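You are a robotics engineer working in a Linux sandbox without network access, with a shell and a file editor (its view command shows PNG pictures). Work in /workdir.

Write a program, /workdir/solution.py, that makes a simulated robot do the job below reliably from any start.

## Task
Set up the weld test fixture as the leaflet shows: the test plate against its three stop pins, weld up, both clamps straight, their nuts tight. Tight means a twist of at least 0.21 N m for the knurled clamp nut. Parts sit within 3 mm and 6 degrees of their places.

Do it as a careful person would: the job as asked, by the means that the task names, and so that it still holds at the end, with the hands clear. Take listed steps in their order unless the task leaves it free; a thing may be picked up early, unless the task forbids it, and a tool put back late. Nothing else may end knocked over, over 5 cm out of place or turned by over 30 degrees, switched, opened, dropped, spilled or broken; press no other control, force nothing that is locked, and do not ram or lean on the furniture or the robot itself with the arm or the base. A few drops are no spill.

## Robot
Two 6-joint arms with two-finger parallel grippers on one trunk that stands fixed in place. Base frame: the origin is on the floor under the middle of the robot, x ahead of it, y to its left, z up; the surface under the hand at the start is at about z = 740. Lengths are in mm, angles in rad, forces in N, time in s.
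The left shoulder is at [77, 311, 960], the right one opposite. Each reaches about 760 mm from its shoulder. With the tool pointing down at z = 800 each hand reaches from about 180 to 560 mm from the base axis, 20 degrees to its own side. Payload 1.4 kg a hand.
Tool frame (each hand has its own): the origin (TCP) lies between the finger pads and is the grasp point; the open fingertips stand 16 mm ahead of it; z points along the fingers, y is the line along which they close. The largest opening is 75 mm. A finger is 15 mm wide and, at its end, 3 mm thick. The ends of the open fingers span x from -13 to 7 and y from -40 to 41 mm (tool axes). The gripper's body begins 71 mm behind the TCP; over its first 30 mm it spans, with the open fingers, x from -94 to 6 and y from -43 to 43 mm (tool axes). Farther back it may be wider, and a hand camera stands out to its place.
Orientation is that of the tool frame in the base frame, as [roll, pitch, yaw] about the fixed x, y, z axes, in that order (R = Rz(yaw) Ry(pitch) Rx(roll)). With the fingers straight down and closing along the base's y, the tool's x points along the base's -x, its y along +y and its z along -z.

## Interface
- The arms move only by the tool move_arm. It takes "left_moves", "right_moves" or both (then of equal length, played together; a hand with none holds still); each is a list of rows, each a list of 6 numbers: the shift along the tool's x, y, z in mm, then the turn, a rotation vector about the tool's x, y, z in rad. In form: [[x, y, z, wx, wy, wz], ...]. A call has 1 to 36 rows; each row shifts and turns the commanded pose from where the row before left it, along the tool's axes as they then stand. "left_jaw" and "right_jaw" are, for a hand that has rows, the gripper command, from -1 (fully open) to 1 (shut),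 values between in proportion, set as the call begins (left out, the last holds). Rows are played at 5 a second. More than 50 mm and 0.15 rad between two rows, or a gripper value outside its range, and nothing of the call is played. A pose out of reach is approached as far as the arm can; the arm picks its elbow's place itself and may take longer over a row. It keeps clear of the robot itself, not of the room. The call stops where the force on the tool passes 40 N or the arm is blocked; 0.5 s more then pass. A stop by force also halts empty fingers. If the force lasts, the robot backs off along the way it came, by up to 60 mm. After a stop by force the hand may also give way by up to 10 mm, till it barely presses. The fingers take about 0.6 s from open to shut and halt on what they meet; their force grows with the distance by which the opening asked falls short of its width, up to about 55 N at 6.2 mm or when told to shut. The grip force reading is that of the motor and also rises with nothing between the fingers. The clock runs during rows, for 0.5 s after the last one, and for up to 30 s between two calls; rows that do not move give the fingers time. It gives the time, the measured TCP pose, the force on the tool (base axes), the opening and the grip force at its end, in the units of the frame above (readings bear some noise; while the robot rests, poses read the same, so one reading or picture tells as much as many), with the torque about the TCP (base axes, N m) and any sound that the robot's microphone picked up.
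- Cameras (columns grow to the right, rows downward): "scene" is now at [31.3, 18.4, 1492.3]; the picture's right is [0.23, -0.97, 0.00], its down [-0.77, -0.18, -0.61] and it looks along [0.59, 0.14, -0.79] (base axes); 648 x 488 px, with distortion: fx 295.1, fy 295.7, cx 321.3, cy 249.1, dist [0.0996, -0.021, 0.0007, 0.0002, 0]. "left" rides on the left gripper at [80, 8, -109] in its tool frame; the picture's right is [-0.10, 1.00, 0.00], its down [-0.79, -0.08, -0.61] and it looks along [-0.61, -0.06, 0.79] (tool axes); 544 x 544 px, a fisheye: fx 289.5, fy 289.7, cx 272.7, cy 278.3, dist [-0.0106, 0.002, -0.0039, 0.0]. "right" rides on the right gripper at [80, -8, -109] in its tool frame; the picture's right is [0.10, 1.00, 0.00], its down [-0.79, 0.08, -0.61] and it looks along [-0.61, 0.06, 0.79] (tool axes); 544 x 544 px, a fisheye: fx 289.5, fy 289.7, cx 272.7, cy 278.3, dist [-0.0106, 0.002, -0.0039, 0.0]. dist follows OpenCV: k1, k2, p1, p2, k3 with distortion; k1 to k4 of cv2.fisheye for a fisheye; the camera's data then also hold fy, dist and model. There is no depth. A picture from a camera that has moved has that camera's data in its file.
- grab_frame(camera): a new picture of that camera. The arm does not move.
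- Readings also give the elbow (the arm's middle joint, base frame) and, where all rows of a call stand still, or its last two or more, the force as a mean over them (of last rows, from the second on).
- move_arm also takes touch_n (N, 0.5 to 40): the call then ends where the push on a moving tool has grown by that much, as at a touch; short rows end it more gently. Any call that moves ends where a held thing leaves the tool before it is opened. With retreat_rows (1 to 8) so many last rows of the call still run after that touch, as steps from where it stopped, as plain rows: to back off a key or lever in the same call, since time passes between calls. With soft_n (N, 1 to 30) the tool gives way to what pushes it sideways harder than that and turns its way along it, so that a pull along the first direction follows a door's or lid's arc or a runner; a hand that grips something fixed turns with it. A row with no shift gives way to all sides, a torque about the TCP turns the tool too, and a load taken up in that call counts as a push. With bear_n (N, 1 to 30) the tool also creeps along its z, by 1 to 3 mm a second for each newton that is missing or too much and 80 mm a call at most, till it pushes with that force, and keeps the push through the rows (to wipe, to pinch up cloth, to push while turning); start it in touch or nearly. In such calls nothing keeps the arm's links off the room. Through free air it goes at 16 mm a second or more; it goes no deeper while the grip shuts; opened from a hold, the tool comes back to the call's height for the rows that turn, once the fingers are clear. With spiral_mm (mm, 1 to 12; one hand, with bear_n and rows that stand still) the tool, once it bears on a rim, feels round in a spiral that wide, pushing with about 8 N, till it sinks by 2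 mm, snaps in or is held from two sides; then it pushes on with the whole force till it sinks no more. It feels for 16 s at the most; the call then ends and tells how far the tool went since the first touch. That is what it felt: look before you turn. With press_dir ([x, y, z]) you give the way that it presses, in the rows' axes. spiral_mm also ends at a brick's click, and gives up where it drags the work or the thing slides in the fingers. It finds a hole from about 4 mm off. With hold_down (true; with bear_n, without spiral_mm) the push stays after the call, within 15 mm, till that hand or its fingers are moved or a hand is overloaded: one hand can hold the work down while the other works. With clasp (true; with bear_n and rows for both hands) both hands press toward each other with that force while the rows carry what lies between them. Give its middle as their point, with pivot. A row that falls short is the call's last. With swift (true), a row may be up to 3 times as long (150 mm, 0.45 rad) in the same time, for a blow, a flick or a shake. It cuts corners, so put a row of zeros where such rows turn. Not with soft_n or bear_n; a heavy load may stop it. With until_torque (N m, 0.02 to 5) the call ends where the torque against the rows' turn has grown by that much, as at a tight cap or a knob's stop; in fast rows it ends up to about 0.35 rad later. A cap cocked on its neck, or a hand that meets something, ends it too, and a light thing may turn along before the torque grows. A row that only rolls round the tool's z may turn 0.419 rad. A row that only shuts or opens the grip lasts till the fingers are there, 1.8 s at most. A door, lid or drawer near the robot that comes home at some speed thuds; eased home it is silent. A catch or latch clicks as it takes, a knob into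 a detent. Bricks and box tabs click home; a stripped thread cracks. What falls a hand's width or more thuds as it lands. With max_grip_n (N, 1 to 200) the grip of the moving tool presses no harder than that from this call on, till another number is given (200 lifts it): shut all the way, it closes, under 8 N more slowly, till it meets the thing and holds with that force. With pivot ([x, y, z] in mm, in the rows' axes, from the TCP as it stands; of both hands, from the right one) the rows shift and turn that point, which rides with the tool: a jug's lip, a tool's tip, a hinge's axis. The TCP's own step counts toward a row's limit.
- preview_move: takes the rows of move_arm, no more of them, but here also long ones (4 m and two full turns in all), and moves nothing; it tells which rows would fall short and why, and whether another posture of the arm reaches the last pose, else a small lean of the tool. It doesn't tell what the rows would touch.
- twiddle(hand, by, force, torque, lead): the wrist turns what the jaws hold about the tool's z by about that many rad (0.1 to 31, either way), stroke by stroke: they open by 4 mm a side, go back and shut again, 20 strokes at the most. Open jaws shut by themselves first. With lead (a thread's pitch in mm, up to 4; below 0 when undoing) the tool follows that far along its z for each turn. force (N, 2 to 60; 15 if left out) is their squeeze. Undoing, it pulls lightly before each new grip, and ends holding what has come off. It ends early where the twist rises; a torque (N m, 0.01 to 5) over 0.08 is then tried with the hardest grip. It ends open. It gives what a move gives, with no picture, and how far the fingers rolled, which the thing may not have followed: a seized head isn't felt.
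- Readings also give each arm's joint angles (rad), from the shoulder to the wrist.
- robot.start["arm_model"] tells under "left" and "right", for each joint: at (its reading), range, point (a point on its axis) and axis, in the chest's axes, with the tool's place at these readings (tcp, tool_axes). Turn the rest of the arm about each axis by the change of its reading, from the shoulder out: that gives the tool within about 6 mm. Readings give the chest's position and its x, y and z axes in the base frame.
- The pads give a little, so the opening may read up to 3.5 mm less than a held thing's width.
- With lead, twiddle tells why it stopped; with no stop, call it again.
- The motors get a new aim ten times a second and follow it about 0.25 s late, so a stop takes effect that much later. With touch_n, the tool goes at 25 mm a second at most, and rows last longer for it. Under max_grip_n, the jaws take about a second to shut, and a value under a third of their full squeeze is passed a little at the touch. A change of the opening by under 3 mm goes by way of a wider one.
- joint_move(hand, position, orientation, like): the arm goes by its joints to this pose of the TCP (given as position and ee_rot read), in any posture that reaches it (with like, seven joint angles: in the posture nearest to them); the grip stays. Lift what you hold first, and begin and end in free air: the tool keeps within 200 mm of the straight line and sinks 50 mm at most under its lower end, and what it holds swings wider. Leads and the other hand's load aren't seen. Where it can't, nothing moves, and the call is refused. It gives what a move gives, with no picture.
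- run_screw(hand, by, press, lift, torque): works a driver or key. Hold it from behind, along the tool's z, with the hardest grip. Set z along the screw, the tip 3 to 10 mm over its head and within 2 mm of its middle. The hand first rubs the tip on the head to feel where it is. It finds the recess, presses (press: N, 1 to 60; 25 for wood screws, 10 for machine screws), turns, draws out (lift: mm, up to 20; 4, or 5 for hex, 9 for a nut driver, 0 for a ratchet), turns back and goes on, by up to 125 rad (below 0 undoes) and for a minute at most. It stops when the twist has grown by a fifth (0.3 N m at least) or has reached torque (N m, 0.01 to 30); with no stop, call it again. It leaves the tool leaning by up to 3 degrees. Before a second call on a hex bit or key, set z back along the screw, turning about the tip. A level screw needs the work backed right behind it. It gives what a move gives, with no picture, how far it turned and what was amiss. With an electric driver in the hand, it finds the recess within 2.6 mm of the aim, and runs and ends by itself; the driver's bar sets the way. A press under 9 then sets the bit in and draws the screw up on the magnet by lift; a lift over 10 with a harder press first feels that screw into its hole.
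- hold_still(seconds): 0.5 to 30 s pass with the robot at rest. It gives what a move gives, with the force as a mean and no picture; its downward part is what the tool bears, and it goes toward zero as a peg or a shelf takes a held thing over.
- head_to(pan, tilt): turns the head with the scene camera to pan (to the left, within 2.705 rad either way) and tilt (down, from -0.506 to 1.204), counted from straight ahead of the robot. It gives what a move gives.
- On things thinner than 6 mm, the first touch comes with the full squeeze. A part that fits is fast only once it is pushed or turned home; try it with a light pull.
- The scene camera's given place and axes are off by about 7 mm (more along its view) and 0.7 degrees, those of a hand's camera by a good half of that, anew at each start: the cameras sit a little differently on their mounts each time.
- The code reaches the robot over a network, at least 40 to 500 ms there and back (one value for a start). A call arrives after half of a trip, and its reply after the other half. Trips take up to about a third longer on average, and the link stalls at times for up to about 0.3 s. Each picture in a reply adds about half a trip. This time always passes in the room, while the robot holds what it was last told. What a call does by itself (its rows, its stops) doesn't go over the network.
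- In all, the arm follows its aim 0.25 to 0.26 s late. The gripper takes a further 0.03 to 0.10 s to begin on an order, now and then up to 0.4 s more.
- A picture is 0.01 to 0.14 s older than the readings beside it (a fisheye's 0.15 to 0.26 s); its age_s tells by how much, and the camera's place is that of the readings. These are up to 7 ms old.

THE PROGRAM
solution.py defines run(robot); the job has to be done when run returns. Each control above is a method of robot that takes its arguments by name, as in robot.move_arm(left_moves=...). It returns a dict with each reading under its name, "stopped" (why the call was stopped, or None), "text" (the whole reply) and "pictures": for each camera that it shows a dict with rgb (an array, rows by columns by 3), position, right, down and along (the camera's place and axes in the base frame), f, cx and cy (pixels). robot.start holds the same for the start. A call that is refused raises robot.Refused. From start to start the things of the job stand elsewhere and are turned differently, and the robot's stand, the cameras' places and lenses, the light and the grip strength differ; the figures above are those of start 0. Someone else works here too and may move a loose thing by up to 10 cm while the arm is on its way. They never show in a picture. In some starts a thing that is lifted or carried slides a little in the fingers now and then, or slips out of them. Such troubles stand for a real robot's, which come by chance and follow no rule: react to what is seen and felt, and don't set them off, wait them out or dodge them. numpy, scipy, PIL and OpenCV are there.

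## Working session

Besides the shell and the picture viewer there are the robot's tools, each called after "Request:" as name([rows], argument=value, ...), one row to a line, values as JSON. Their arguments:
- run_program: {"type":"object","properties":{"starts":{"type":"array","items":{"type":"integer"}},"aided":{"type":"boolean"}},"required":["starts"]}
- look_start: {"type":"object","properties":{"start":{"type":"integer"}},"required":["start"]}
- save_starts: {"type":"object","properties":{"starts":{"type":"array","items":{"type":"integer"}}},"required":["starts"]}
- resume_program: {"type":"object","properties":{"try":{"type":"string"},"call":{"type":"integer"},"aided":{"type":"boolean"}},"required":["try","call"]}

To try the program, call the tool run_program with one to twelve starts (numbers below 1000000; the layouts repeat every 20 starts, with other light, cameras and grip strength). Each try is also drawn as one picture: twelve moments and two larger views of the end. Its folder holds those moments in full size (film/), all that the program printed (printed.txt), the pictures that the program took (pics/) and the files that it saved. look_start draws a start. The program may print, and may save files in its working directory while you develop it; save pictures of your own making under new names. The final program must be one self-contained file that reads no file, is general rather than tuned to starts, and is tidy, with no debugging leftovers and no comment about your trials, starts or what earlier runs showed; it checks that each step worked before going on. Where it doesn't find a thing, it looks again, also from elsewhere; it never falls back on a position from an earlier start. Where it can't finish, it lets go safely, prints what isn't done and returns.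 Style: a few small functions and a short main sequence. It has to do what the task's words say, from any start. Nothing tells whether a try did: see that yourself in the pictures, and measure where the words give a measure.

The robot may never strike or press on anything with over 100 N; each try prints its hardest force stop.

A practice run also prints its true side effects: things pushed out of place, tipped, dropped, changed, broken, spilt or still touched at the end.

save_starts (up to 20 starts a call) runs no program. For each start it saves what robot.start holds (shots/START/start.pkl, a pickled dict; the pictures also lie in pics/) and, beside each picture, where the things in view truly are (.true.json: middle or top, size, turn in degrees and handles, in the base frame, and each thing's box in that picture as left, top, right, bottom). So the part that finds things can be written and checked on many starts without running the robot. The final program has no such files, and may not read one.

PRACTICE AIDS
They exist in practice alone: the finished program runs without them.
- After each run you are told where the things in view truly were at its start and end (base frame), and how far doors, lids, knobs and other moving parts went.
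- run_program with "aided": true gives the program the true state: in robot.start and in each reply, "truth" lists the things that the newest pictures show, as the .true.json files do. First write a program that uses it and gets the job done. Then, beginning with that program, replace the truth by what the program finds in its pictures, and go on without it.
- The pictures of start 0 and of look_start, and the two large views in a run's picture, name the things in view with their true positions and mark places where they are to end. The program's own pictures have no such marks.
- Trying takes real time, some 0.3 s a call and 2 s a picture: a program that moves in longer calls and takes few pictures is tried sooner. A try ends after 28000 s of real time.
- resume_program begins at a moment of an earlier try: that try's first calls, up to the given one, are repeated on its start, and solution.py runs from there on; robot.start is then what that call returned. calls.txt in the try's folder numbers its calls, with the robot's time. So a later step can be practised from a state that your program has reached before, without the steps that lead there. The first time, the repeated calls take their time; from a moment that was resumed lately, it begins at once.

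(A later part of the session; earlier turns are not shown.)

Request:
run_program(starts=[8,10,11,12,14,16,17,18,21,22,23,29])

```text
start 8: the program ran to its end; ended at 2484 s after 1024 calls; force stops 0; side effects: none; picture: runs/011_start8/film.png
truly, at the start (base frame, mm): rest button middle [413.0, 320.0, 763.0], turned -101.0 degrees; rest button middle [405.0, 279.0, 763.0], turned -101.0 degrees; rest button middle [397.0, 238.0, 763.0], turned -101.0 degrees; stop pin middle [388.0, 197.0, 767.0], turned -101.0 degrees; stop pin middle [462.0, 310.0, 767.0], turned -101.0 degrees; stop pin middle [454.0, 269.0, 767.0], turned -101.0 degrees; heel post middle [446.0, 228.0, 769.0], turned -101.0 degrees; heel post middle [437.0, 187.0, 769.0], turned -101.0 degrees; welded test plate middle [592.0, 307.0, 747.0], turned -86.0 degrees; strap clamp middle [448.0, -117.0, 746.0], turned -101.0 degrees; thick washer middle [362.0, -183.0, 744.0], turned -51.0 degrees; strap clamp middle [552.0, -217.0, 746.0], turned -96.0 degrees; thick washer middle [583.0, -303.0, 744.0], turned -121.0 degrees; spark shield middle [656.0, -250.0, 785.0], turned -79.0 degrees; knurled clamp nut middle [440.0, -386.0, 750.0], turned 26.0 degrees; knurled clamp nut middle [554.0, -356.0, 750.0], turned -4.0 degrees
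truly, at the end (base frame, mm): rest button middle [557.0, 40.0, 763.0], turned -70.0 degrees; rest button middle [578.0, 0.0, 763.0], turned 8.0 degrees; rest button middle [557.0, -40.0, 763.0], turned -125.0 degrees; stop pin middle [547.0, 62.0, 767.0], turned -108.0 degrees; stop pin middle [599.0, 26.0, 768.0], turned -91.0 degrees; heel post middle [566.0, 106.0, 769.0], turned 41.0 degrees; heel post middle [566.0, -106.0, 769.0], turned -108.0 degrees; welded test plate middle [567.0, 0.0, 783.0], turned -92.0 degrees; strap clamp middle [567.0, 80.0, 794.0], turned 89.0 degrees; thick washer middle [567.0, 78.0, 804.0], turned -16.0 degrees; strap clamp middle [566.0, -79.0, 794.0], turned -91.0 degrees; thick washer middle [566.0, -78.0, 804.0], turned -100.0 degrees; spark shield middle [521.0, -163.0, 754.0], turned 4.0 degrees; knurled clamp nut middle [566.0, 78.0, 818.0], turned 22.0 degrees; knurled clamp nut middle [566.0, -78.0, 818.0], turned -20.0 degrees; pin rack middle [425.0, 253.0, 751.0], turned -101.0 degrees
Trying again: the button is not where it was.
Trying again: the button is not where it was.
Trying again: the post is not where it was.
Trying again: the nut is not where it was.
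Trying again: the shield is not where it was.
Trying again: the shield is not where it was.
Trying again: the shield cannot be gripped as it lies.
Trying again: the shield cannot be gripped as it lies.
Trying again: the shield cannot be gripped as it lies.
Stopped: the shield could not be set. Not done: shield

start 10: the program ran to its end; ended at 724 s after 319 calls; force stops 0; side effects: none; picture: runs/011_start10/film.png
truly, at the start (base frame, mm): rest button middle [503.0, 313.0, 763.0], turned -85.0 degrees; rest button middle [506.0, 272.0, 763.0], turned -85.0 degrees; rest button middle [510.0, 230.0, 763.0], turned -85.0 degrees; stop pin middle [513.0, 188.0, 767.0], turned -85.0 degrees; stop pin middle [553.0, 317.0, 767.0], turned -85.0 degrees; stop pin middle [556.0, 276.0, 767.0], turned -85.0 degrees; heel post middle [560.0, 234.0, 769.0], turned -85.0 degrees; heel post middle [563.0, 192.0, 769.0], turned -85.0 degrees; welded test plate middle [651.0, 249.0, 747.0], turned -77.0 degrees; strap clamp middle [429.0, -109.0, 746.0], turned -87.0 degrees; thick washer middle [365.0, -258.0, 744.0], turned -58.0 degrees; strap clamp middle [504.0, -208.0, 746.0], turned -59.0 degrees; thick washer middle [584.0, -311.0, 744.0], turned -70.0 degrees; spark shield middle [660.0, -280.0, 785.0], turned -75.0 degrees; knurled clamp nut middle [389.0, -330.0, 750.0], turned 17.0 degrees; knurled clamp nut middle [586.0, -424.0, 750.0], turned -25.0 degrees
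truly, at the end (base frame, mm): rest button middle [557.0, -40.0, 763.0], turned -125.0 degrees; rest button middle [578.0, 0.0, 763.0], turned -96.0 degrees; rest button middle [557.0, 40.0, 763.0], turned -68.0 degrees; stop pin middle [560.0, 143.0, 747.0], turned -113.0 degrees; stop pin middle [553.0, 314.0, 767.0], turned -89.0 degrees; stop pin middle [555.0, 272.0, 767.0], turned -89.0 degrees; heel post middle [555.0, 230.0, 769.0], turned -90.0 degrees; heel post middle [557.0, 188.0, 769.0], turned -82.0 degrees; welded test plate middle [651.0, 249.0, 747.0], turned -77.0 degrees; strap clamp middle [429.0, -109.0, 746.0], turned -87.0 degrees; thick washer middle [365.0, -258.0, 744.0], turned -58.0 degrees; strap clamp middle [504.0, -208.0, 746.0], turned -59.0 degrees; thick washer middle [584.0, -311.0, 744.0], turned -70.0 degrees; spark shield middle [660.0, -280.0, 785.0], turned -75.0 degrees; knurled clamp nut middle [389.0, -330.0, 750.0], turned 17.0 degrees; knurled clamp nut middle [586.0, -424.0, 750.0], turned -25.0 degrees
Trying again: the button is not where it was.
Trying again: the pin is not where it was.
Trying again: the pin is out of reach.
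Trying again: the pin is not where it was.
Trying again: the pin is out of reach.
Trying again: the pin is out of reach.
Stopped: the pin could not be set. Not done: pin, pin, pin, post, post, plate, clamp, clamp, washer, washer, nut, nut, shield

start 11: the program ran to its end; ended at 3248 s after 1332 calls; force stops 1, the hardest at 40 N; side effects: none; picture: runs/011_start11/film.png
truly, at the start (base frame, mm): rest button middle [391.0, 328.0, 763.0], turned -54.0 degrees; rest button middle [415.0, 294.0, 763.0], turned -54.0 degrees; rest button middle [440.0, 260.0, 763.0], turned -54.0 degrees; stop pin middle [464.0, 226.0, 767.0], turned -54.0 degrees; stop pin middle [431.0, 358.0, 767.0], turned -54.0 degrees; stop pin middle [456.0, 323.0, 767.0], turned -54.0 degrees; heel post middle [480.0, 289.0, 769.0], turned -54.0 degrees; heel post middle [505.0, 255.0, 769.0], turned -54.0 degrees; welded test plate middle [597.0, 265.0, 747.0], turned -104.0 degrees; strap clamp middle [381.0, -175.0, 746.0], turned -60.0 degrees; thick washer middle [494.0, -332.0, 744.0], turned -60.0 degrees; strap clamp middle [461.0, -163.0, 746.0], turned -73.0 degrees; thick washer middle [577.0, -310.0, 744.0], turned -90.0 degrees; spark shield middle [656.0, -260.0, 785.0], turned -68.0 degrees; knurled clamp nut middle [439.0, -309.0, 750.0], turned 17.0 degrees; knurled clamp nut middle [545.0, -371.0, 750.0], turned 16.0 degrees
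truly, at the end (base frame, mm): stop pin middle [599.0, -26.0, 767.0], turned -78.0 degrees; stop pin middle [547.0, 63.0, 767.0], turned -63.0 degrees; heel post middle [566.0, -106.0, 769.0], turned -43.0 degrees; heel post middle [566.0, 106.0, 769.0], turned -102.0 degrees; welded test plate middle [567.0, 0.0, 783.0], turned 88.0 degrees; strap clamp middle [567.0, 80.0, 794.0], turned 90.0 degrees; thick washer middle [567.0, 78.0, 804.0], turned -19.0 degrees; strap clamp middle [566.0, -79.0, 794.0], turned -91.0 degrees; thick washer middle [566.0, -77.0, 804.0], turned -67.0 degrees; spark shield middle [612.0, -292.0, 753.0], turned -55.0 degrees; knurled clamp nut middle [566.0, 78.0, 818.0], turned -4.0 degrees; knurled clamp nut middle [566.0, -78.0, 818.0], turned -7.0 degrees; pin rack middle [447.0, 294.0, 751.0], turned -54.0 degrees
Trying again: the button is not where it was.
Trying again: the button is not where it was.
Trying again: the button is not where it was.
Trying again: the pin is not where it was.
Trying again: the post is not where it was.
Trying again: the plate is not where it was.
Trying again: the plate is not where it was.
Trying again: the clamp is not where it was.
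Trying again: the clamp is not where it was.
Trying again: the nut is not where it was.
Trying again: the shield is not where it was.
Trying again: the shield cannot be gripped as it lies.
Trying again: the shield cannot be gripped as it lies.
Trying again: the shield cannot be gripped as it lies.
Trying again: the shield cannot be gripped as it lies.
Stopped: the shield could not be set. Not done: shield

start 12: the program ran to its end; ended at 1166 s after 543 calls; force stops 0; side effects: none; picture: runs/011_start12/film.png
truly, at the start (base frame, mm): rest button middle [375.0, 319.0, 763.0], turned -69.0 degrees; rest button middle [390.0, 280.0, 763.0], turned -69.0 degrees; rest button middle [405.0, 241.0, 763.0], turned -69.0 degrees; stop pin middle [421.0, 202.0, 767.0], turned -69.0 degrees; stop pin middle [421.0, 337.0, 767.0], turned -69.0 degrees; stop pin middle [436.0, 298.0, 767.0], turned -69.0 degrees; heel post middle [452.0, 259.0, 769.0], turned -69.0 degrees; heel post middle [467.0, 220.0, 769.0], turned -69.0 degrees; welded test plate middle [667.0, 303.0, 747.0], turned -65.0 degrees; strap clamp middle [461.0, -175.0, 746.0], turned -97.0 degrees; thick washer middle [383.0, -271.0, 744.0], turned -85.0 degrees; strap clamp middle [524.0, -207.0, 746.0], turned -69.0 degrees; thick washer middle [620.0, -172.0, 744.0], turned -59.0 degrees; spark shield middle [653.0, -295.0, 785.0], turned -76.0 degrees; knurled clamp nut middle [384.0, -372.0, 750.0], turned -18.0 degrees; knurled clamp nut middle [526.0, -357.0, 750.0], turned -7.0 degrees
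truly, at the end (base frame, mm): rest button middle [557.0, -40.0, 763.0], turned -127.0 degrees; rest button middle [578.0, 0.0, 763.0], turned 6.0 degrees; rest button middle [557.0, 40.0, 763.0], turned -103.0 degrees; stop pin middle [598.0, -26.0, 767.0], turned -90.0 degrees; stop pin middle [598.0, 26.0, 767.0], turned -114.0 degrees; stop pin middle [547.0, 63.0, 767.0], turned -60.0 degrees; heel post middle [589.0, -70.0, 771.0], turned -108.0 degrees; heel post middle [467.0, 220.0, 769.0], turned -69.0 degrees; welded test plate middle [667.0, 303.0, 747.0], turned -65.0 degrees; strap clamp middle [461.0, -175.0, 746.0], turned -97.0 degrees; thick washer middle [383.0, -271.0, 744.0], turned -85.0 degrees; strap clamp middle [524.0, -207.0, 746.0], turned -69.0 degrees; thick washer middle [620.0, -172.0, 744.0], turned -59.0 degrees; spark shield middle [653.0, -295.0, 785.0], turned -76.0 degrees; knurled clamp nut middle [384.0, -372.0, 750.0], turned -18.0 degrees; knurled clamp nut middle [526.0, -357.0, 750.0], turned -7.0 degrees
Trying again: the button is not where it was.
Trying again: the button is not where it was.
Trying again: the button is not where it was.
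Trying again: the pin is not where it was.
Trying again: the post is not where it was.
Trying again: the post is not where it was.
Trying again: the post is not where it was.
Trying again: the post is not where it was.
Trying again: the post is not where it was.
Stopped: the post could not be set. Not done: post, post, plate, clamp, clamp, washer, washer, nut, nut, shield

start 14: the program ran to its end; ended at 1610 s after 619 calls; force stops 1, the hardest at 47 N; side effects: none; picture: runs/011_start14/film.png
truly, at the start (base frame, mm): rest button middle [404.0, 318.0, 763.0], turned -101.0 degrees; rest button middle [396.0, 276.0, 763.0], turned -101.0 degrees; rest button middle [387.0, 235.0, 763.0], turned -101.0 degrees; stop pin middle [379.0, 194.0, 767.0], turned -101.0 degrees; stop pin middle [453.0, 308.0, 767.0], turned -101.0 degrees; stop pin middle [445.0, 267.0, 767.0], turned -101.0 degrees; heel post middle [436.0, 225.0, 769.0], turned -101.0 degrees; heel post middle [428.0, 184.0, 769.0], turned -101.0 degrees; welded test plate middle [645.0, 221.0, 747.0], turned -63.0 degrees; strap clamp middle [477.0, -175.0, 746.0], turned -113.0 degrees; thick washer middle [575.0, -354.0, 744.0], turned -61.0 degrees; strap clamp middle [554.0, -235.0, 746.0], turned -85.0 degrees; thick washer middle [519.0, -343.0, 744.0], turned -97.0 degrees; spark shield middle [642.0, -272.0, 785.0], turned -84.0 degrees; knurled clamp nut middle [420.0, -269.0, 750.0], turned -10.0 degrees; knurled clamp nut middle [449.0, -359.0, 750.0], turned 22.0 degrees
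truly, at the end (base frame, mm): rest button middle [557.0, 40.0, 763.0], turned -25.0 degrees; rest button middle [578.0, 0.0, 763.0], turned 146.0 degrees; rest button middle [557.0, -40.0, 763.0], turned -140.0 degrees; stop pin middle [547.0, 62.0, 767.0], turned -105.0 degrees; stop pin middle [598.0, 26.0, 767.0], turned -90.0 degrees; stop pin middle [599.0, -26.0, 767.0], turned -126.0 degrees; heel post middle [566.0, 106.0, 769.0], turned 73.0 degrees; heel post middle [566.0, -106.0, 769.0], turned -101.0 degrees; welded test plate middle [608.0, 157.0, 762.0], turned -33.0 degrees; strap clamp middle [477.0, -175.0, 746.0], turned -113.0 degrees; thick washer middle [575.0, -354.0, 744.0], turned -61.0 degrees; strap clamp middle [554.0, -235.0, 746.0], turned -85.0 degrees; thick washer middle [519.0, -343.0, 744.0], turned -97.0 degrees; spark shield middle [642.0, -272.0, 785.0], turned -84.0 degrees; knurled clamp nut middle [420.0, -269.0, 750.0], turned -10.0 degrees; knurled clamp nut middle [449.0, -359.0, 750.0], turned 22.0 degrees
Trying again: the button is not where it was.
Trying again: the button is not where it was.
Trying again: the button is not where it was.
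Trying again: the post is not where it was.
Trying again: the plate is not where it was.
Trying again: the plate is not where it was.
Trying again: the plate is not where it was.
Trying again: the plate is not where it was.
Trying again: the plate is not where it was.
Stopped: the plate could not be set. Not done: plate, clamp, clamp, washer, washer, nut, nut, shield

start 16: the program ran to its end; ended at 953 s after 418 calls; force stops 2, the hardest at 47 N; side effects: none; picture: runs/011_start16/film.png
truly, at the start (base frame, mm): rest button middle [417.0, 303.0, 763.0], turned -76.0 degrees; rest button middle [427.0, 262.0, 763.0], turned -76.0 degrees; rest button middle [437.0, 221.0, 763.0], turned -76.0 degrees; stop pin middle [447.0, 181.0, 767.0], turned -76.0 degrees; stop pin middle [466.0, 315.0, 767.0], turned -76.0 degrees; stop pin middle [476.0, 274.0, 767.0], turned -76.0 degrees; heel post middle [486.0, 233.0, 769.0], turned -76.0 degrees; heel post middle [496.0, 193.0, 769.0], turned -76.0 degrees; welded test plate middle [678.0, 255.0, 747.0], turned -90.0 degrees; strap clamp middle [432.0, -203.0, 746.0], turned -44.0 degrees; thick washer middle [463.0, -307.0, 744.0], turned -91.0 degrees; strap clamp middle [547.0, -230.0, 746.0], turned -70.0 degrees; thick washer middle [566.0, -304.0, 744.0], turned -66.0 degrees; spark shield middle [666.0, -302.0, 785.0], turned -71.0 degrees; knurled clamp nut middle [466.0, -401.0, 750.0], turned -22.0 degrees; knurled clamp nut middle [580.0, -355.0, 750.0], turned 24.0 degrees
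truly, at the end (base frame, mm): rest button middle [557.0, -40.0, 763.0], turned -135.0 degrees; rest button middle [578.0, 0.0, 763.0], turned -94.0 degrees; rest button middle [557.0, 40.0, 763.0], turned -82.0 degrees; stop pin middle [599.0, -26.0, 767.0], turned -90.0 degrees; stop pin middle [598.0, 26.0, 767.0], turned -69.0 degrees; stop pin middle [562.0, 65.0, 769.0], turned -75.0 degrees; heel post middle [486.0, 233.0, 769.0], turned -76.0 degrees; heel post middle [496.0, 193.0, 769.0], turned -76.0 degrees; welded test plate middle [678.0, 255.0, 747.0], turned -90.0 degrees; strap clamp middle [432.0, -203.0, 746.0], turned -44.0 degrees; thick washer middle [463.0, -307.0, 744.0], turned -91.0 degrees; strap clamp middle [547.0, -230.0, 746.0], turned -70.0 degrees; thick washer middle [566.0, -304.0, 744.0], turned -66.0 degrees; spark shield middle [666.0, -302.0, 785.0], turned -71.0 degrees; knurled clamp nut middle [466.0, -401.0, 750.0], turned -22.0 degrees; knurled clamp nut middle [580.0, -355.0, 750.0], turned 24.0 degrees
Trying again: the button is not where it was.
Trying again: the pin is not where it was.
Trying again: the pin is out of reach.
Trying again: the pin is not where it was.
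Trying again: the pin is not where it was.
Trying again: the pin is out of reach.
Stopped: the pin could not be set. Not done: pin, post, post, plate, clamp, clamp, washer, washer, nut, nut, shield

start 17: the program ran to its end; ended at 391 s after 146 calls; force stops 0; side effects: none; picture: runs/011_start17/film.png
truly, at the start (base frame, mm): rest button middle [479.0, 296.0, 763.0], turned -116.0 degrees; rest button middle [461.0, 258.0, 763.0], turned -116.0 degrees; rest button middle [442.0, 220.0, 763.0], turned -116.0 degrees; stop pin middle [424.0, 182.0, 767.0], turned -116.0 degrees; stop pin middle [524.0, 274.0, 767.0], turned -116.0 degrees; stop pin middle [506.0, 236.0, 767.0], turned -116.0 degrees; heel post middle [487.0, 198.0, 769.0], turned -116.0 degrees; heel post middle [469.0, 161.0, 769.0], turned -116.0 degrees; welded test plate middle [635.0, 260.0, 747.0], turned -74.0 degrees; strap clamp middle [387.0, -153.0, 746.0], turned -80.0 degrees; thick washer middle [566.0, -342.0, 744.0], turned -57.0 degrees; strap clamp middle [468.0, -134.0, 746.0], turned -65.0 degrees; thick washer middle [678.0, -176.0, 744.0], turned -114.0 degrees; spark shield middle [669.0, -298.0, 785.0], turned -101.0 degrees; knurled clamp nut middle [408.0, -350.0, 750.0], turned -32.0 degrees; knurled clamp nut middle [506.0, -373.0, 750.0], turned 21.0 degrees
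truly, at the end (base frame, mm): rest button middle [479.0, 296.0, 763.0], turned -116.0 degrees; rest button middle [461.0, 258.0, 763.0], turned -116.0 degrees; rest button middle [518.0, 173.0, 749.0], turned -18.0 degrees; stop pin middle [424.0, 182.0, 767.0], turned -116.0 degrees; stop pin middle [524.0, 274.0, 767.0], turned -116.0 degrees; stop pin middle [506.0, 236.0, 767.0], turned -116.0 degrees; heel post middle [487.0, 198.0, 769.0], turned -116.0 degrees; heel post middle [469.0, 161.0, 769.0], turned -116.0 degrees; welded test plate middle [635.0, 260.0, 747.0], turned -74.0 degrees; strap clamp middle [387.0, -153.0, 746.0], turned -80.0 degrees; thick washer middle [566.0, -342.0, 744.0], turned -57.0 degrees; strap clamp middle [468.0, -134.0, 746.0], turned -65.0 degrees; thick washer middle [678.0, -176.0, 744.0], turned -114.0 degrees; spark shield middle [669.0, -298.0, 785.0], turned -101.0 degrees; knurled clamp nut middle [408.0, -350.0, 750.0], turned -32.0 degrees; knurled clamp nut middle [506.0, -373.0, 750.0], turned 21.0 degrees
Trying again: the button is not where it was.
Trying again: the button is out of reach.
Trying again: the button is out of reach.
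Trying again: the button is out of reach.
Trying again: the button is out of reach.
Stopped: the button could not be set. Not done: button, button, button, pin, pin, pin, post, post, plate, clamp, clamp, washer, washer, nut, nut, shield

start 18: the program ran to its end; ended at 2213 s after 1018 calls; force stops 0; side effects: none; picture: runs/011_start18/film.png
truly, at the start (base frame, mm): rest button middle [372.0, 297.0, 763.0], turned -68.0 degrees; rest button middle [387.0, 258.0, 763.0], turned -68.0 degrees; rest button middle [403.0, 219.0, 763.0], turned -68.0 degrees; stop pin middle [419.0, 180.0, 767.0], turned -68.0 degrees; stop pin middle [418.0, 316.0, 767.0], turned -68.0 degrees; stop pin middle [434.0, 277.0, 767.0], turned -68.0 degrees; heel post middle [450.0, 238.0, 769.0], turned -68.0 degrees; heel post middle [465.0, 199.0, 769.0], turned -68.0 degrees; welded test plate middle [583.0, 313.0, 747.0], turned -60.0 degrees; strap clamp middle [449.0, -194.0, 746.0], turned -72.0 degrees; thick washer middle [503.0, -335.0, 744.0], turned -127.0 degrees; strap clamp middle [540.0, -220.0, 746.0], turned -76.0 degrees; thick washer middle [549.0, -317.0, 744.0], turned -97.0 degrees; spark shield middle [620.0, -247.0, 785.0], turned -93.0 degrees; knurled clamp nut middle [438.0, -410.0, 750.0], turned 38.0 degrees; knurled clamp nut middle [687.0, -245.0, 750.0], turned -35.0 degrees
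truly, at the end (base frame, mm): stop pin middle [599.0, -26.0, 767.0], turned -86.0 degrees; stop pin middle [599.0, 26.0, 768.0], turned 33.0 degrees; stop pin middle [547.0, 62.0, 767.0], turned -49.0 degrees; heel post middle [566.0, -106.0, 769.0], turned -36.0 degrees; heel post middle [566.0, 106.0, 769.0], turned 81.0 degrees; welded test plate middle [567.0, -1.0, 783.0], turned -92.0 degrees; strap clamp middle [567.0, 80.0, 794.0], turned 89.0 degrees; thick washer middle [503.0, -335.0, 744.0], turned -127.0 degrees; strap clamp middle [565.0, -80.0, 794.0], turned -90.0 degrees; thick washer middle [585.0, -36.0, 792.0], turned -84.0 degrees; spark shield middle [620.0, -247.0, 785.0], turned -93.0 degrees; knurled clamp nut middle [438.0, -410.0, 750.0], turned 38.0 degrees; knurled clamp nut middle [687.0, -245.0, 750.0], turned -35.0 degrees; pin rack middle [418.0, 248.0, 751.0], turned -68.0 degrees
Trying again: the button is not where it was.
Trying again: the pin is not where it was.
Trying again: the post is not where it was.
Trying again: the clamp is not where it was.
Trying again: the washer is not where it was.
Trying again: the washer is not where it was.
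Trying again: the washer is not where it was.
Trying again: the washer is out of reach.
Trying again: the washer is not to be found.
Stopped: the washer could not be set. Not done: washer, washer, nut, nut, shield

start 21: the program ran to its end; ended at 2796 s after 1288 calls; force stops 1, the hardest at 48 N; side effects: none; picture: runs/011_start21/film.png
truly, at the start (base frame, mm): rest button middle [396.0, 329.0, 763.0], turned -109.0 degrees; rest button middle [382.0, 289.0, 763.0], turned -109.0 degrees; rest button middle [369.0, 249.0, 763.0], turned -109.0 degrees; stop pin middle [355.0, 209.0, 767.0], turned -109.0 degrees; stop pin middle [443.0, 312.0, 767.0], turned -109.0 degrees; stop pin middle [429.0, 273.0, 767.0], turned -109.0 degrees; heel post middle [416.0, 233.0, 769.0], turned -109.0 degrees; heel post middle [402.0, 193.0, 769.0], turned -109.0 degrees; welded test plate middle [619.0, 363.0, 747.0], turned -80.0 degrees; strap clamp middle [388.0, -34.0, 746.0], turned -79.0 degrees; thick washer middle [436.0, -214.0, 744.0], turned -98.0 degrees; strap clamp middle [456.0, -11.0, 746.0], turned -104.0 degrees; thick washer middle [587.0, -95.0, 744.0], turned -119.0 degrees; spark shield middle [644.0, -200.0, 785.0], turned -87.0 degrees; knurled clamp nut middle [397.0, -267.0, 750.0], turned -21.0 degrees; knurled clamp nut middle [492.0, -289.0, 750.0], turned 28.0 degrees
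truly, at the end (base frame, mm): rest button middle [557.0, 60.0, 763.0], turned -131.0 degrees; stop pin middle [547.0, 163.0, 767.0], turned -150.0 degrees; stop pin middle [599.0, 126.0, 768.0], turned -139.0 degrees; stop pin middle [599.0, 74.0, 767.0], turned -126.0 degrees; heel post middle [566.0, 206.0, 769.0], turned -145.0 degrees; heel post middle [566.0, -6.0, 769.0], turned 115.0 degrees; welded test plate middle [567.0, 101.0, 783.0], turned -90.0 degrees; strap clamp middle [566.0, 20.0, 794.0], turned -87.0 degrees; thick washer middle [566.0, 178.0, 804.0], turned -54.0 degrees; strap clamp middle [567.0, 179.0, 794.0], turned 89.0 degrees; thick washer middle [565.0, 22.0, 804.0], turned -121.0 degrees; spark shield middle [637.0, 99.0, 799.0], turned -90.0 degrees; knurled clamp nut middle [566.0, 22.0, 818.0], turned -45.0 degrees; knurled clamp nut middle [566.0, 178.0, 818.0], turned 49.0 degrees; pin rack middle [399.0, 261.0, 751.0], turned -109.0 degrees
Trying again: the button is not where it was.
Trying again: the post is not where it was.
Trying again: the post is not where it was.
Trying again: the plate is not where it was.
Trying again: the plate cannot be pushed into place.
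Trying again: the plate cannot be pushed into place.
Trying again: the clamp is not where it was.
Trying again: the clamp is not where it was.
Trying again: the clamp does not go in.
Trying again: the washer is not where it was.
Trying again: the washer is not where it was.
The fixture is set up.

start 22: the program ran to its end; ended at 2107 s after 1000 calls; force stops 0; side effects: none; picture: runs/011_start22/film.png
truly, at the start (base frame, mm): rest button middle [395.0, 353.0, 763.0], turned -86.0 degrees; rest button middle [398.0, 311.0, 763.0], turned -86.0 degrees; rest button middle [400.0, 269.0, 763.0], turned -86.0 degrees; stop pin middle [403.0, 227.0, 767.0], turned -86.0 degrees; stop pin middle [445.0, 356.0, 767.0], turned -86.0 degrees; stop pin middle [447.0, 314.0, 767.0], turned -86.0 degrees; heel post middle [450.0, 272.0, 769.0], turned -86.0 degrees; heel post middle [453.0, 231.0, 769.0], turned -86.0 degrees; welded test plate middle [604.0, 208.0, 747.0], turned -86.0 degrees; strap clamp middle [382.0, -170.0, 746.0], turned -58.0 degrees; thick washer middle [572.0, -204.0, 744.0], turned -69.0 degrees; strap clamp middle [486.0, -231.0, 746.0], turned -76.0 degrees; thick washer middle [491.0, -309.0, 744.0], turned -97.0 degrees; spark shield middle [659.0, -274.0, 785.0], turned -64.0 degrees; knurled clamp nut middle [425.0, -350.0, 750.0], turned -31.0 degrees; knurled clamp nut middle [562.0, -368.0, 750.0], turned -13.0 degrees
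truly, at the end (base frame, mm): rest button middle [557.0, -40.0, 763.0], turned -144.0 degrees; stop pin middle [599.0, -26.0, 767.0], turned -117.0 degrees; stop pin middle [547.0, 63.0, 767.0], turned 138.0 degrees; heel post middle [566.0, -106.0, 769.0], turned -111.0 degrees; heel post middle [566.0, 106.0, 769.0], turned -132.0 degrees; welded test plate middle [567.0, 0.0, 783.0], turned -91.0 degrees; strap clamp middle [567.0, 80.0, 794.0], turned 91.0 degrees; thick washer middle [637.0, -177.0, 744.0], turned 50.0 degrees; strap clamp middle [567.0, -79.0, 794.0], turned -91.0 degrees; thick washer middle [567.0, 78.0, 804.0], turned 6.0 degrees; spark shield middle [660.0, -274.0, 785.0], turned -65.0 degrees; knurled clamp nut middle [425.0, -350.0, 750.0], turned -31.0 degrees; knurled clamp nut middle [562.0, -368.0, 750.0], turned -13.0 degrees; pin rack middle [424.0, 292.0, 751.0], turned -86.0 degrees
Trying again: the button is not where it was.
Trying again: the button is not where it was.
Trying again: the pin is not where it was.
Trying again: the pin is not where it was.
Trying again: the pin is not where it was.
Trying again: the pin is not where it was.
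Trying again: the pin is out of reach.
Trying again: the post is not where it was.
Trying again: the clamp is not where it was.
Trying again: the washer is not where it was.
Trying again: the washer is not where it was.
Trying again: the washer is out of reach.
Trying again: the washer is out of reach.
Trying again: the washer is out of reach.
Trying again: the washer is not where it was.
Stopped: the washer could not be set. Not done: washer, nut, nut, shield

start 23: the program ran to its end; ended at 929 s after 453 calls; force stops 9, the hardest at 50 N; side effects: none; picture: runs/011_start23/film.png
truly, at the start (base frame, mm): rest button middle [470.0, 337.0, 763.0], turned -125.0 degrees; rest button middle [446.0, 303.0, 763.0], turned -125.0 degrees; rest button middle [422.0, 269.0, 763.0], turned -125.0 degrees; stop pin middle [397.0, 234.0, 767.0], turned -125.0 degrees; stop pin middle [511.0, 308.0, 767.0], turned -125.0 degrees; stop pin middle [487.0, 274.0, 767.0], turned -125.0 degrees; heel post middle [462.0, 240.0, 769.0], turned -125.0 degrees; heel post middle [438.0, 205.0, 769.0], turned -125.0 degrees; welded test plate middle [656.0, 351.0, 747.0], turned -50.0 degrees; strap clamp middle [455.0, -95.0, 746.0], turned -73.0 degrees; thick washer middle [488.0, -285.0, 744.0], turned -123.0 degrees; strap clamp middle [565.0, -150.0, 746.0], turned -91.0 degrees; thick washer middle [580.0, -243.0, 744.0], turned -111.0 degrees; spark shield middle [651.0, -244.0, 785.0], turned -98.0 degrees; knurled clamp nut middle [406.0, -187.0, 750.0], turned 28.0 degrees; knurled clamp nut middle [425.0, -327.0, 750.0], turned 23.0 degrees
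truly, at the end (base frame, mm): rest button middle [529.0, 84.0, 771.0], turned 64.0 degrees; rest button middle [578.0, 50.0, 763.0], turned -143.0 degrees; rest button middle [557.0, 10.0, 763.0], turned 99.0 degrees; stop pin middle [397.0, 234.0, 767.0], turned -125.0 degrees; stop pin middle [511.0, 308.0, 767.0], turned -125.0 degrees; stop pin middle [487.0, 274.0, 767.0], turned -125.0 degrees; heel post middle [462.0, 240.0, 769.0], turned -125.0 degrees; heel post middle [438.0, 205.0, 769.0], turned -125.0 degrees; welded test plate middle [656.0, 351.0, 747.0], turned -50.0 degrees; strap clamp middle [455.0, -95.0, 746.0], turned -73.0 degrees; strap clamp middle [565.0, -150.0, 746.0], turned -91.0 degrees; thick washer middle [580.0, -243.0, 744.0], turned -111.0 degrees; spark shield middle [651.0, -244.0, 785.0], turned -98.0 degrees; knurled clamp nut middle [406.0, -187.0, 750.0], turned 28.0 degrees; knurled clamp nut middle [425.0, -327.0, 750.0], turned 23.0 degrees; pin rack middle [454.0, 271.0, 751.0], turned -125.0 degrees
Trying again: the button is not where it was.
Trying again: the button is not to be found.
Trying again: the button is not where it was.
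Trying again: the button is not where it was.
Trying again: the button is not where it was.
Trying again: the right arm was stopped on its way.
Trying again: the right arm was stopped on its way.
Trying again: the right arm was stopped on its way.
Trying again: the right arm was stopped on its way.
Stopped: the button could not be set. Not done: button, pin, pin, pin, post, post, plate, clamp, clamp, washer, washer, nut, nut, shield

start 29: the program ran to its end; ended at 736 s after 346 calls; force stops 0; side effects: none; picture: runs/011_start29/film.png
truly, at the start (base frame, mm): rest button middle [488.0, 262.0, 763.0], turned -109.0 degrees; rest button middle [475.0, 222.0, 763.0], turned -109.0 degrees; rest button middle [461.0, 183.0, 763.0], turned -109.0 degrees; stop pin middle [447.0, 143.0, 767.0], turned -109.0 degrees; stop pin middle [536.0, 246.0, 767.0], turned -109.0 degrees; stop pin middle [522.0, 206.0, 767.0], turned -109.0 degrees; heel post middle [508.0, 166.0, 769.0], turned -109.0 degrees; heel post middle [494.0, 127.0, 769.0], turned -109.0 degrees; welded test plate middle [649.0, 284.0, 747.0], turned -74.0 degrees; strap clamp middle [441.0, -153.0, 746.0], turned -95.0 degrees; thick washer middle [621.0, -205.0, 744.0], turned -109.0 degrees; strap clamp middle [490.0, -216.0, 746.0], turned -83.0 degrees; thick washer middle [621.0, -282.0, 744.0], turned -113.0 degrees; spark shield middle [737.0, -300.0, 785.0], turned -84.0 degrees; knurled clamp nut middle [479.0, -321.0, 750.0], turned -18.0 degrees; knurled clamp nut middle [555.0, -353.0, 750.0], turned -1.0 degrees
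truly, at the end (base frame, mm): rest button middle [607.0, 40.0, 763.0], turned -89.0 degrees; rest button middle [628.0, 0.0, 763.0], turned 102.0 degrees; rest button middle [607.0, -40.0, 763.0], turned -126.0 degrees; stop pin middle [447.0, 143.0, 767.0], turned -109.0 degrees; stop pin middle [577.0, 143.0, 747.0], turned 114.0 degrees; stop pin middle [649.0, -26.0, 767.0], turned -126.0 degrees; heel post middle [508.0, 166.0, 769.0], turned -109.0 degrees; heel post middle [494.0, 127.0, 769.0], turned -109.0 degrees; welded test plate middle [653.0, 282.0, 747.0], turned -74.0 degrees; strap clamp middle [441.0, -153.0, 746.0], turned -95.0 degrees; thick washer middle [621.0, -205.0, 744.0], turned -109.0 degrees; strap clamp middle [490.0, -216.0, 746.0], turned -83.0 degrees; thick washer middle [621.0, -282.0, 744.0], turned -113.0 degrees; spark shield middle [737.0, -300.0, 785.0], turned -84.0 degrees; knurled clamp nut middle [479.0, -321.0, 750.0], turned -18.0 degrees; knurled clamp nut middle [555.0, -353.0, 750.0], turned -1.0 degrees
Trying again: the button is not where it was.
Trying again: the button is not where it was.
Trying again: the button is not where it was.
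Trying again: the pin is not where it was.
Trying again: the pin is out of reach.
Trying again: the pin is out of reach.
Trying again: the pin is out of reach.
Trying again: the pin is out of reach.
Stopped: the pin could not be set. Not done: pin, pin, post, post, plate, clamp, clamp, washer, washer, nut, nut, shield
```

```bash
cd /workdir; grep -c INJECT runs/011*/log.txt | tr '\n' ' '; echo; grep -H "left the tool" runs/011*/log.txt | cut -c1-90; for r in 10 12 14 16 17 18 22 23 29; do echo == $r; a=$(grep -E "INJECT|left the tool" runs/011_start$r/log.txt | tail -1 | cut -d' ' -f1); ./lg 011_start$r $a 3000 | grep -E "INJECT|pin down|TROUBLE|plan|STOPPED|closed|drag" | cut -c1-125 | head -12; done
```

```text
runs/011_start10/log.txt:2 runs/011_start11/log.txt:10 runs/011_start12/log.txt:4 runs/011_start14/log.txt:5 runs/011_start16/log.txt:2 runs/011_start17/log.txt:1 runs/011_start18/log.txt:5 runs/011_start21/log.txt:7 runs/011_start22/log.txt:7 runs/011_start23/log.txt:3 runs/011_start29/log.txt:2 runs/011_start8/log.txt:5 
runs/011_start12/log.txt:512 STOPPED stopped in row 11 (right hand): the held thing left t
== 10
211 INJECT pin 5 20 [565.9, 109.0, 882.1] 0.0
211 STOPPED injected
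229   pin down pin 0.32 [784.  -31.2 809.3] [55.5 82.7  9.2]
229   drag 2922.7738586217447 [ 4  2 19] h-150 t126
229 TROUBLE the pin is out of reach ['do_step', 'set_round', 'bring', 'drag_nearer']
246   pin down pin -0.00 [725.  -62.9 804.5] [-66.8  68.8 -28.1]
260   pin down pin 0.00 [813.6 -33.3 801.6] [30.9 95.1  0. ]
270   pin down pin 0.46 [572.4 149.3 746.8] [ 89.5 -44.5  -0.6]
270   drag 2.1188197165041904 [-9  0 14] h-6 t111
283   closed [-1.5 -1.8  0.3 -0.6  0.7  0.3] [ 0.  -1.1  1.5] 0.0
283 TROUBLE the pin is not where it was ['do_step', 'set_round', 'bring', 'drag_nearer', 'grip']
301   pin down pin 0.60 [565.2 135.  747.1] [ 92.4 -38.3  -0.3]
== 12
512 STOPPED stopped in row 11 (right hand): the held thing left the tool; the commanded pose is now the measured one
512 TROUBLE the post is not where it was ['do_step', 'set_round', 'bring', 'drag_nearer', 'move', 'play']
532   pin down post 0.63 [592.4 -74.1 770.9] [-95.5  29.7  -0.1]
532   plan post right take 26.5 on 2.3 direct 28.8 from [591 -74 765] h-18 t57 to [ 575 -106  777] h90 t33 True
539 TROUBLE the post is not where it was ['do_step', 'set_round', 'bring', 'grip']
== 14
499 INJECT plate 18 24 [600.4, 85.8, 838.7] 0.0
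499 STOPPED injected
516   pin down plate 0.57 [598.6 136.1 765.4] [-0.9 34.5 93.8]
516   drag 4.483882448428255 [0 0 4] h18 t42
524 TROUBLE the plate is not where it was ['do_step', 'set_plate', 'bring', 'drag_nearer', 'grip']
546   pin down plate 0.57 [599.  136.  765.2] [-1.  34.8 93.8]
546   drag 4.667242668221138 [0 0 4] h18 t42
554 TROUBLE the plate is not where it was ['do_step', 'set_plate', 'bring', 'drag_nearer', 'grip']
576   pin down plate 0.57 [598.9 136.  765.2] [-0.8 34.8 93.8]
576   drag 4.702800555753404 [0 0 4] h18 t42
584 TROUBLE the plate is not where it was ['do_step', 'set_plate', 'bring', 'drag_nearer', 'grip']
599   pin down plate 0.60 [599.1 136.4 765.5] [-0.5 34.8 93.8]
== 16
250 INJECT pin 13 17 [543.9, 65.4, 797.7] 0.0
250 STOPPED injected
279   pin down pin -0.04 [687.7 -33.6 819.3] [75.  64.9 13.1]
291   pin down pin 0.53 [775.1 -78.9 807. ] [ 3.1 98.7 15.7]
291   drag inf [ 3 -2 14] h150 t180
291 TROUBLE the pin is out of reach ['do_step', 'set_round', 'bring', 'drag_nearer']
321   pin down pin 0.00 [781.4 -78.9 805.7] [47.  87.9  7.2]
334   pin down pin 0.67 [563.9  60.1 769. ] [98.9 14.6 -2.1]
334   drag 5.890575159521598 [-9  0 13] h-24 t153
345   closed [-2.  14.5  4.1 -2.  -3.7  8.2] [-18.6  10.8   6.2] 15.4
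346 STOPPED stopped in row 13 (left hand): the force on the tool passed its limit at 47 N (the readings are from after the st
348   plan pin left take 0.4 on 0.9 direct 1.3 from [553  81 779] h-39 t54 to [540  56 772] h-6 t54 True
== 17
70 INJECT button 5 20 [521.4, 111.2, 872.9] 0.0
70 STOPPED injected
89   pin down button 0.49 [515.3 176.  748.9] [31.5 94.9 -2.2]
89   drag 105.65339655952971 [-8  0  9] h6 t138
89 TROUBLE the button is out of reach ['do_step', 'set_round', 'bring', 'drag_nearer']
107   pin down button 0.52 [515.3 175.9 748.9] [31.6 94.8 -3.6]
107   drag 106.78376599008452 [-8  0  9] h6 t138
107 TROUBLE the button is out of reach ['do_step', 'set_round', 'bring', 'drag_nearer']
127   pin down button 0.51 [515.2 176.  749. ] [30.9 95.1 -3.3]
127   drag 95.90761696328111 [-8  0  9] h6 t138
127 TROUBLE the button is out of reach ['do_step', 'set_round', 'bring', 'drag_nearer']
145   pin down button 0.52 [515.2 175.9 749. ] [32.4 94.6 -2.8]
== 18
817 INJECT washer 15 25 [578.6, 11.8, 889.2] 0.0
817 STOPPED injected
862   pin down washer 0.15 [737.  -91.3 742.5] [-81.7 -41.8  39.7]
877   pin down washer 0.14 [588.6 -28.1 791.6] [  -0.1   -0.2 -100. ]
889   pin down washer 0.24 [ 690.4 -237.7  755.4] [ 9.1  8.2 99.2]
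889   drag 26.15570358543718 [-4  0  3] h-18 t39
895 TROUBLE the washer is not where it was ['do_step', 'set_round', 'bring', 'drag_nearer', 'grip']
949   pin down washer 0.18 [767.2 -27.5 698.4] [-14.3 -66.6 -73.2]
949   drag inf [ 3 -2  5] h150 t180
949 TROUBLE the washer is out of reach ['do_step', 'set_round', 'bring', 'drag_nearer']
979   pin down washer -0.01 [ 717.4 -101.8  770.9] [  7.  -81.2  57.9]
1002   pin down washer 0.12 [588.6 -28.2 791.5] [   0.5   -1.1 -100. ]
== 22
921 INJECT washer 11 15 [567.3, -81.4, 849.8] 0.0
921 STOPPED injected
938   pin down washer 0.27 [ 629.6 -187.   743.2] [  3.1  -1.4 -99.9]
938   drag inf [ 3 -2  5] h150 t180
938 TROUBLE the washer is out of reach ['do_step', 'set_round', 'bring', 'drag_nearer']
953   pin down washer 0.27 [ 629.4 -186.9  743.3] [ -0.1  -0.9 100. ]
953   drag 91.8236951951043 [-8  0  3] h-30 t45
953 TROUBLE the washer is out of reach ['do_step', 'set_round', 'bring', 'drag_nearer']
968   pin down washer 0.32 [ 629.7 -186.8  743.2] [   2.3   -1.4 -100. ]
968   drag inf [ 3 -2  5] h150 t180
968 TROUBLE the washer is out of reach ['do_step', 'set_round', 'bring', 'drag_nearer']
983   pin down washer 0.29 [ 629.8 -186.7  743.1] [-1.7 -4.1 99.9]
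== 23
396 INJECT button 18 22 [551.4, 89.8, 794.9] 0.0
396 STOPPED injected
416   pin down button 0.00 [ 821.7 -137.8  796. ] [  0.   0. 100.]
424   pin down button -0.00 [ 549.3 -437.7  731.8] [-27.3 -96.2   0.9]
432   pin down button 0.45 [582.8 101.3 771.2] [74.5 66.7 -1. ]
432   plan button right take 10.4 on 8.6 direct inf from [584 102 771] h42 t53 to [403   8 749] h72 t54 False
444   closed [-4.8  6.1  1.8  0.7  0.   2.4] [-6.3  1.1  2.2] 9.2
445 STOPPED stopped in row 6 (right hand): the force on the tool passed its limit at 40 N (the readings are from after the st
446 STOPPED stopped in row 2 (right hand): the force on the tool passed its limit at 44 N (the readings are from after the st
447 STOPPED stopped in row 2 (right hand): the force on the tool passed its limit at 44 N (the readings are from after the st
448 STOPPED stopped in row 2 (right hand): the force on the tool passed its limit at 43 N (the readings are from after the st
449 STOPPED stopped in row 2 (right hand): the force on the tool passed its limit at 50 N (the readings are from after the st
== 29
287 INJECT pin 5 19 [617.6, 143.6, 868.2] 0.0
287 STOPPED injected
302   pin down pin 0.63 [573.2 143.5 747. ] [-90.6 -42.3  -0.5]
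302   drag 1443.472657613522 [-9  0 10] h6 t69
302 TROUBLE the pin is out of reach ['do_step', 'set_round', 'bring', 'drag_nearer']
317   pin down pin 0.64 [573.2 143.6 747.3] [-91.3 -40.7   0.5]
317   drag inf [ 3 -2 14] h150 t180
317 TROUBLE the pin is out of reach ['do_step', 'set_round', 'bring', 'drag_nearer']
331   pin down pin 0.61 [573.1 143.7 747.4] [-91.8 -39.5   0.5]
331   drag inf [ 3 -2 14] h150 t180
331 TROUBLE the pin is out of reach ['do_step', 'set_round', 'bring', 'drag_nearer']
345   pin down pin 0.65 [573.  143.5 747.2] [-90.7 -42.1  -0.9]
```

```bash
cd /workdir && rm -f tmp/a.png && python3 dev/pics.py 011_start10:270:272:330:340 011_start12:532:272:330:340 011_start14:516:272:330:340 011_start16:334:272:330:340 011_start17:89:272:330:340 011_start18:877:272:330:340 011_start22:938:272:330:340 011_start23:432:272:330:340 011_start29:302:272:330:340
```

```text
(no output)
```

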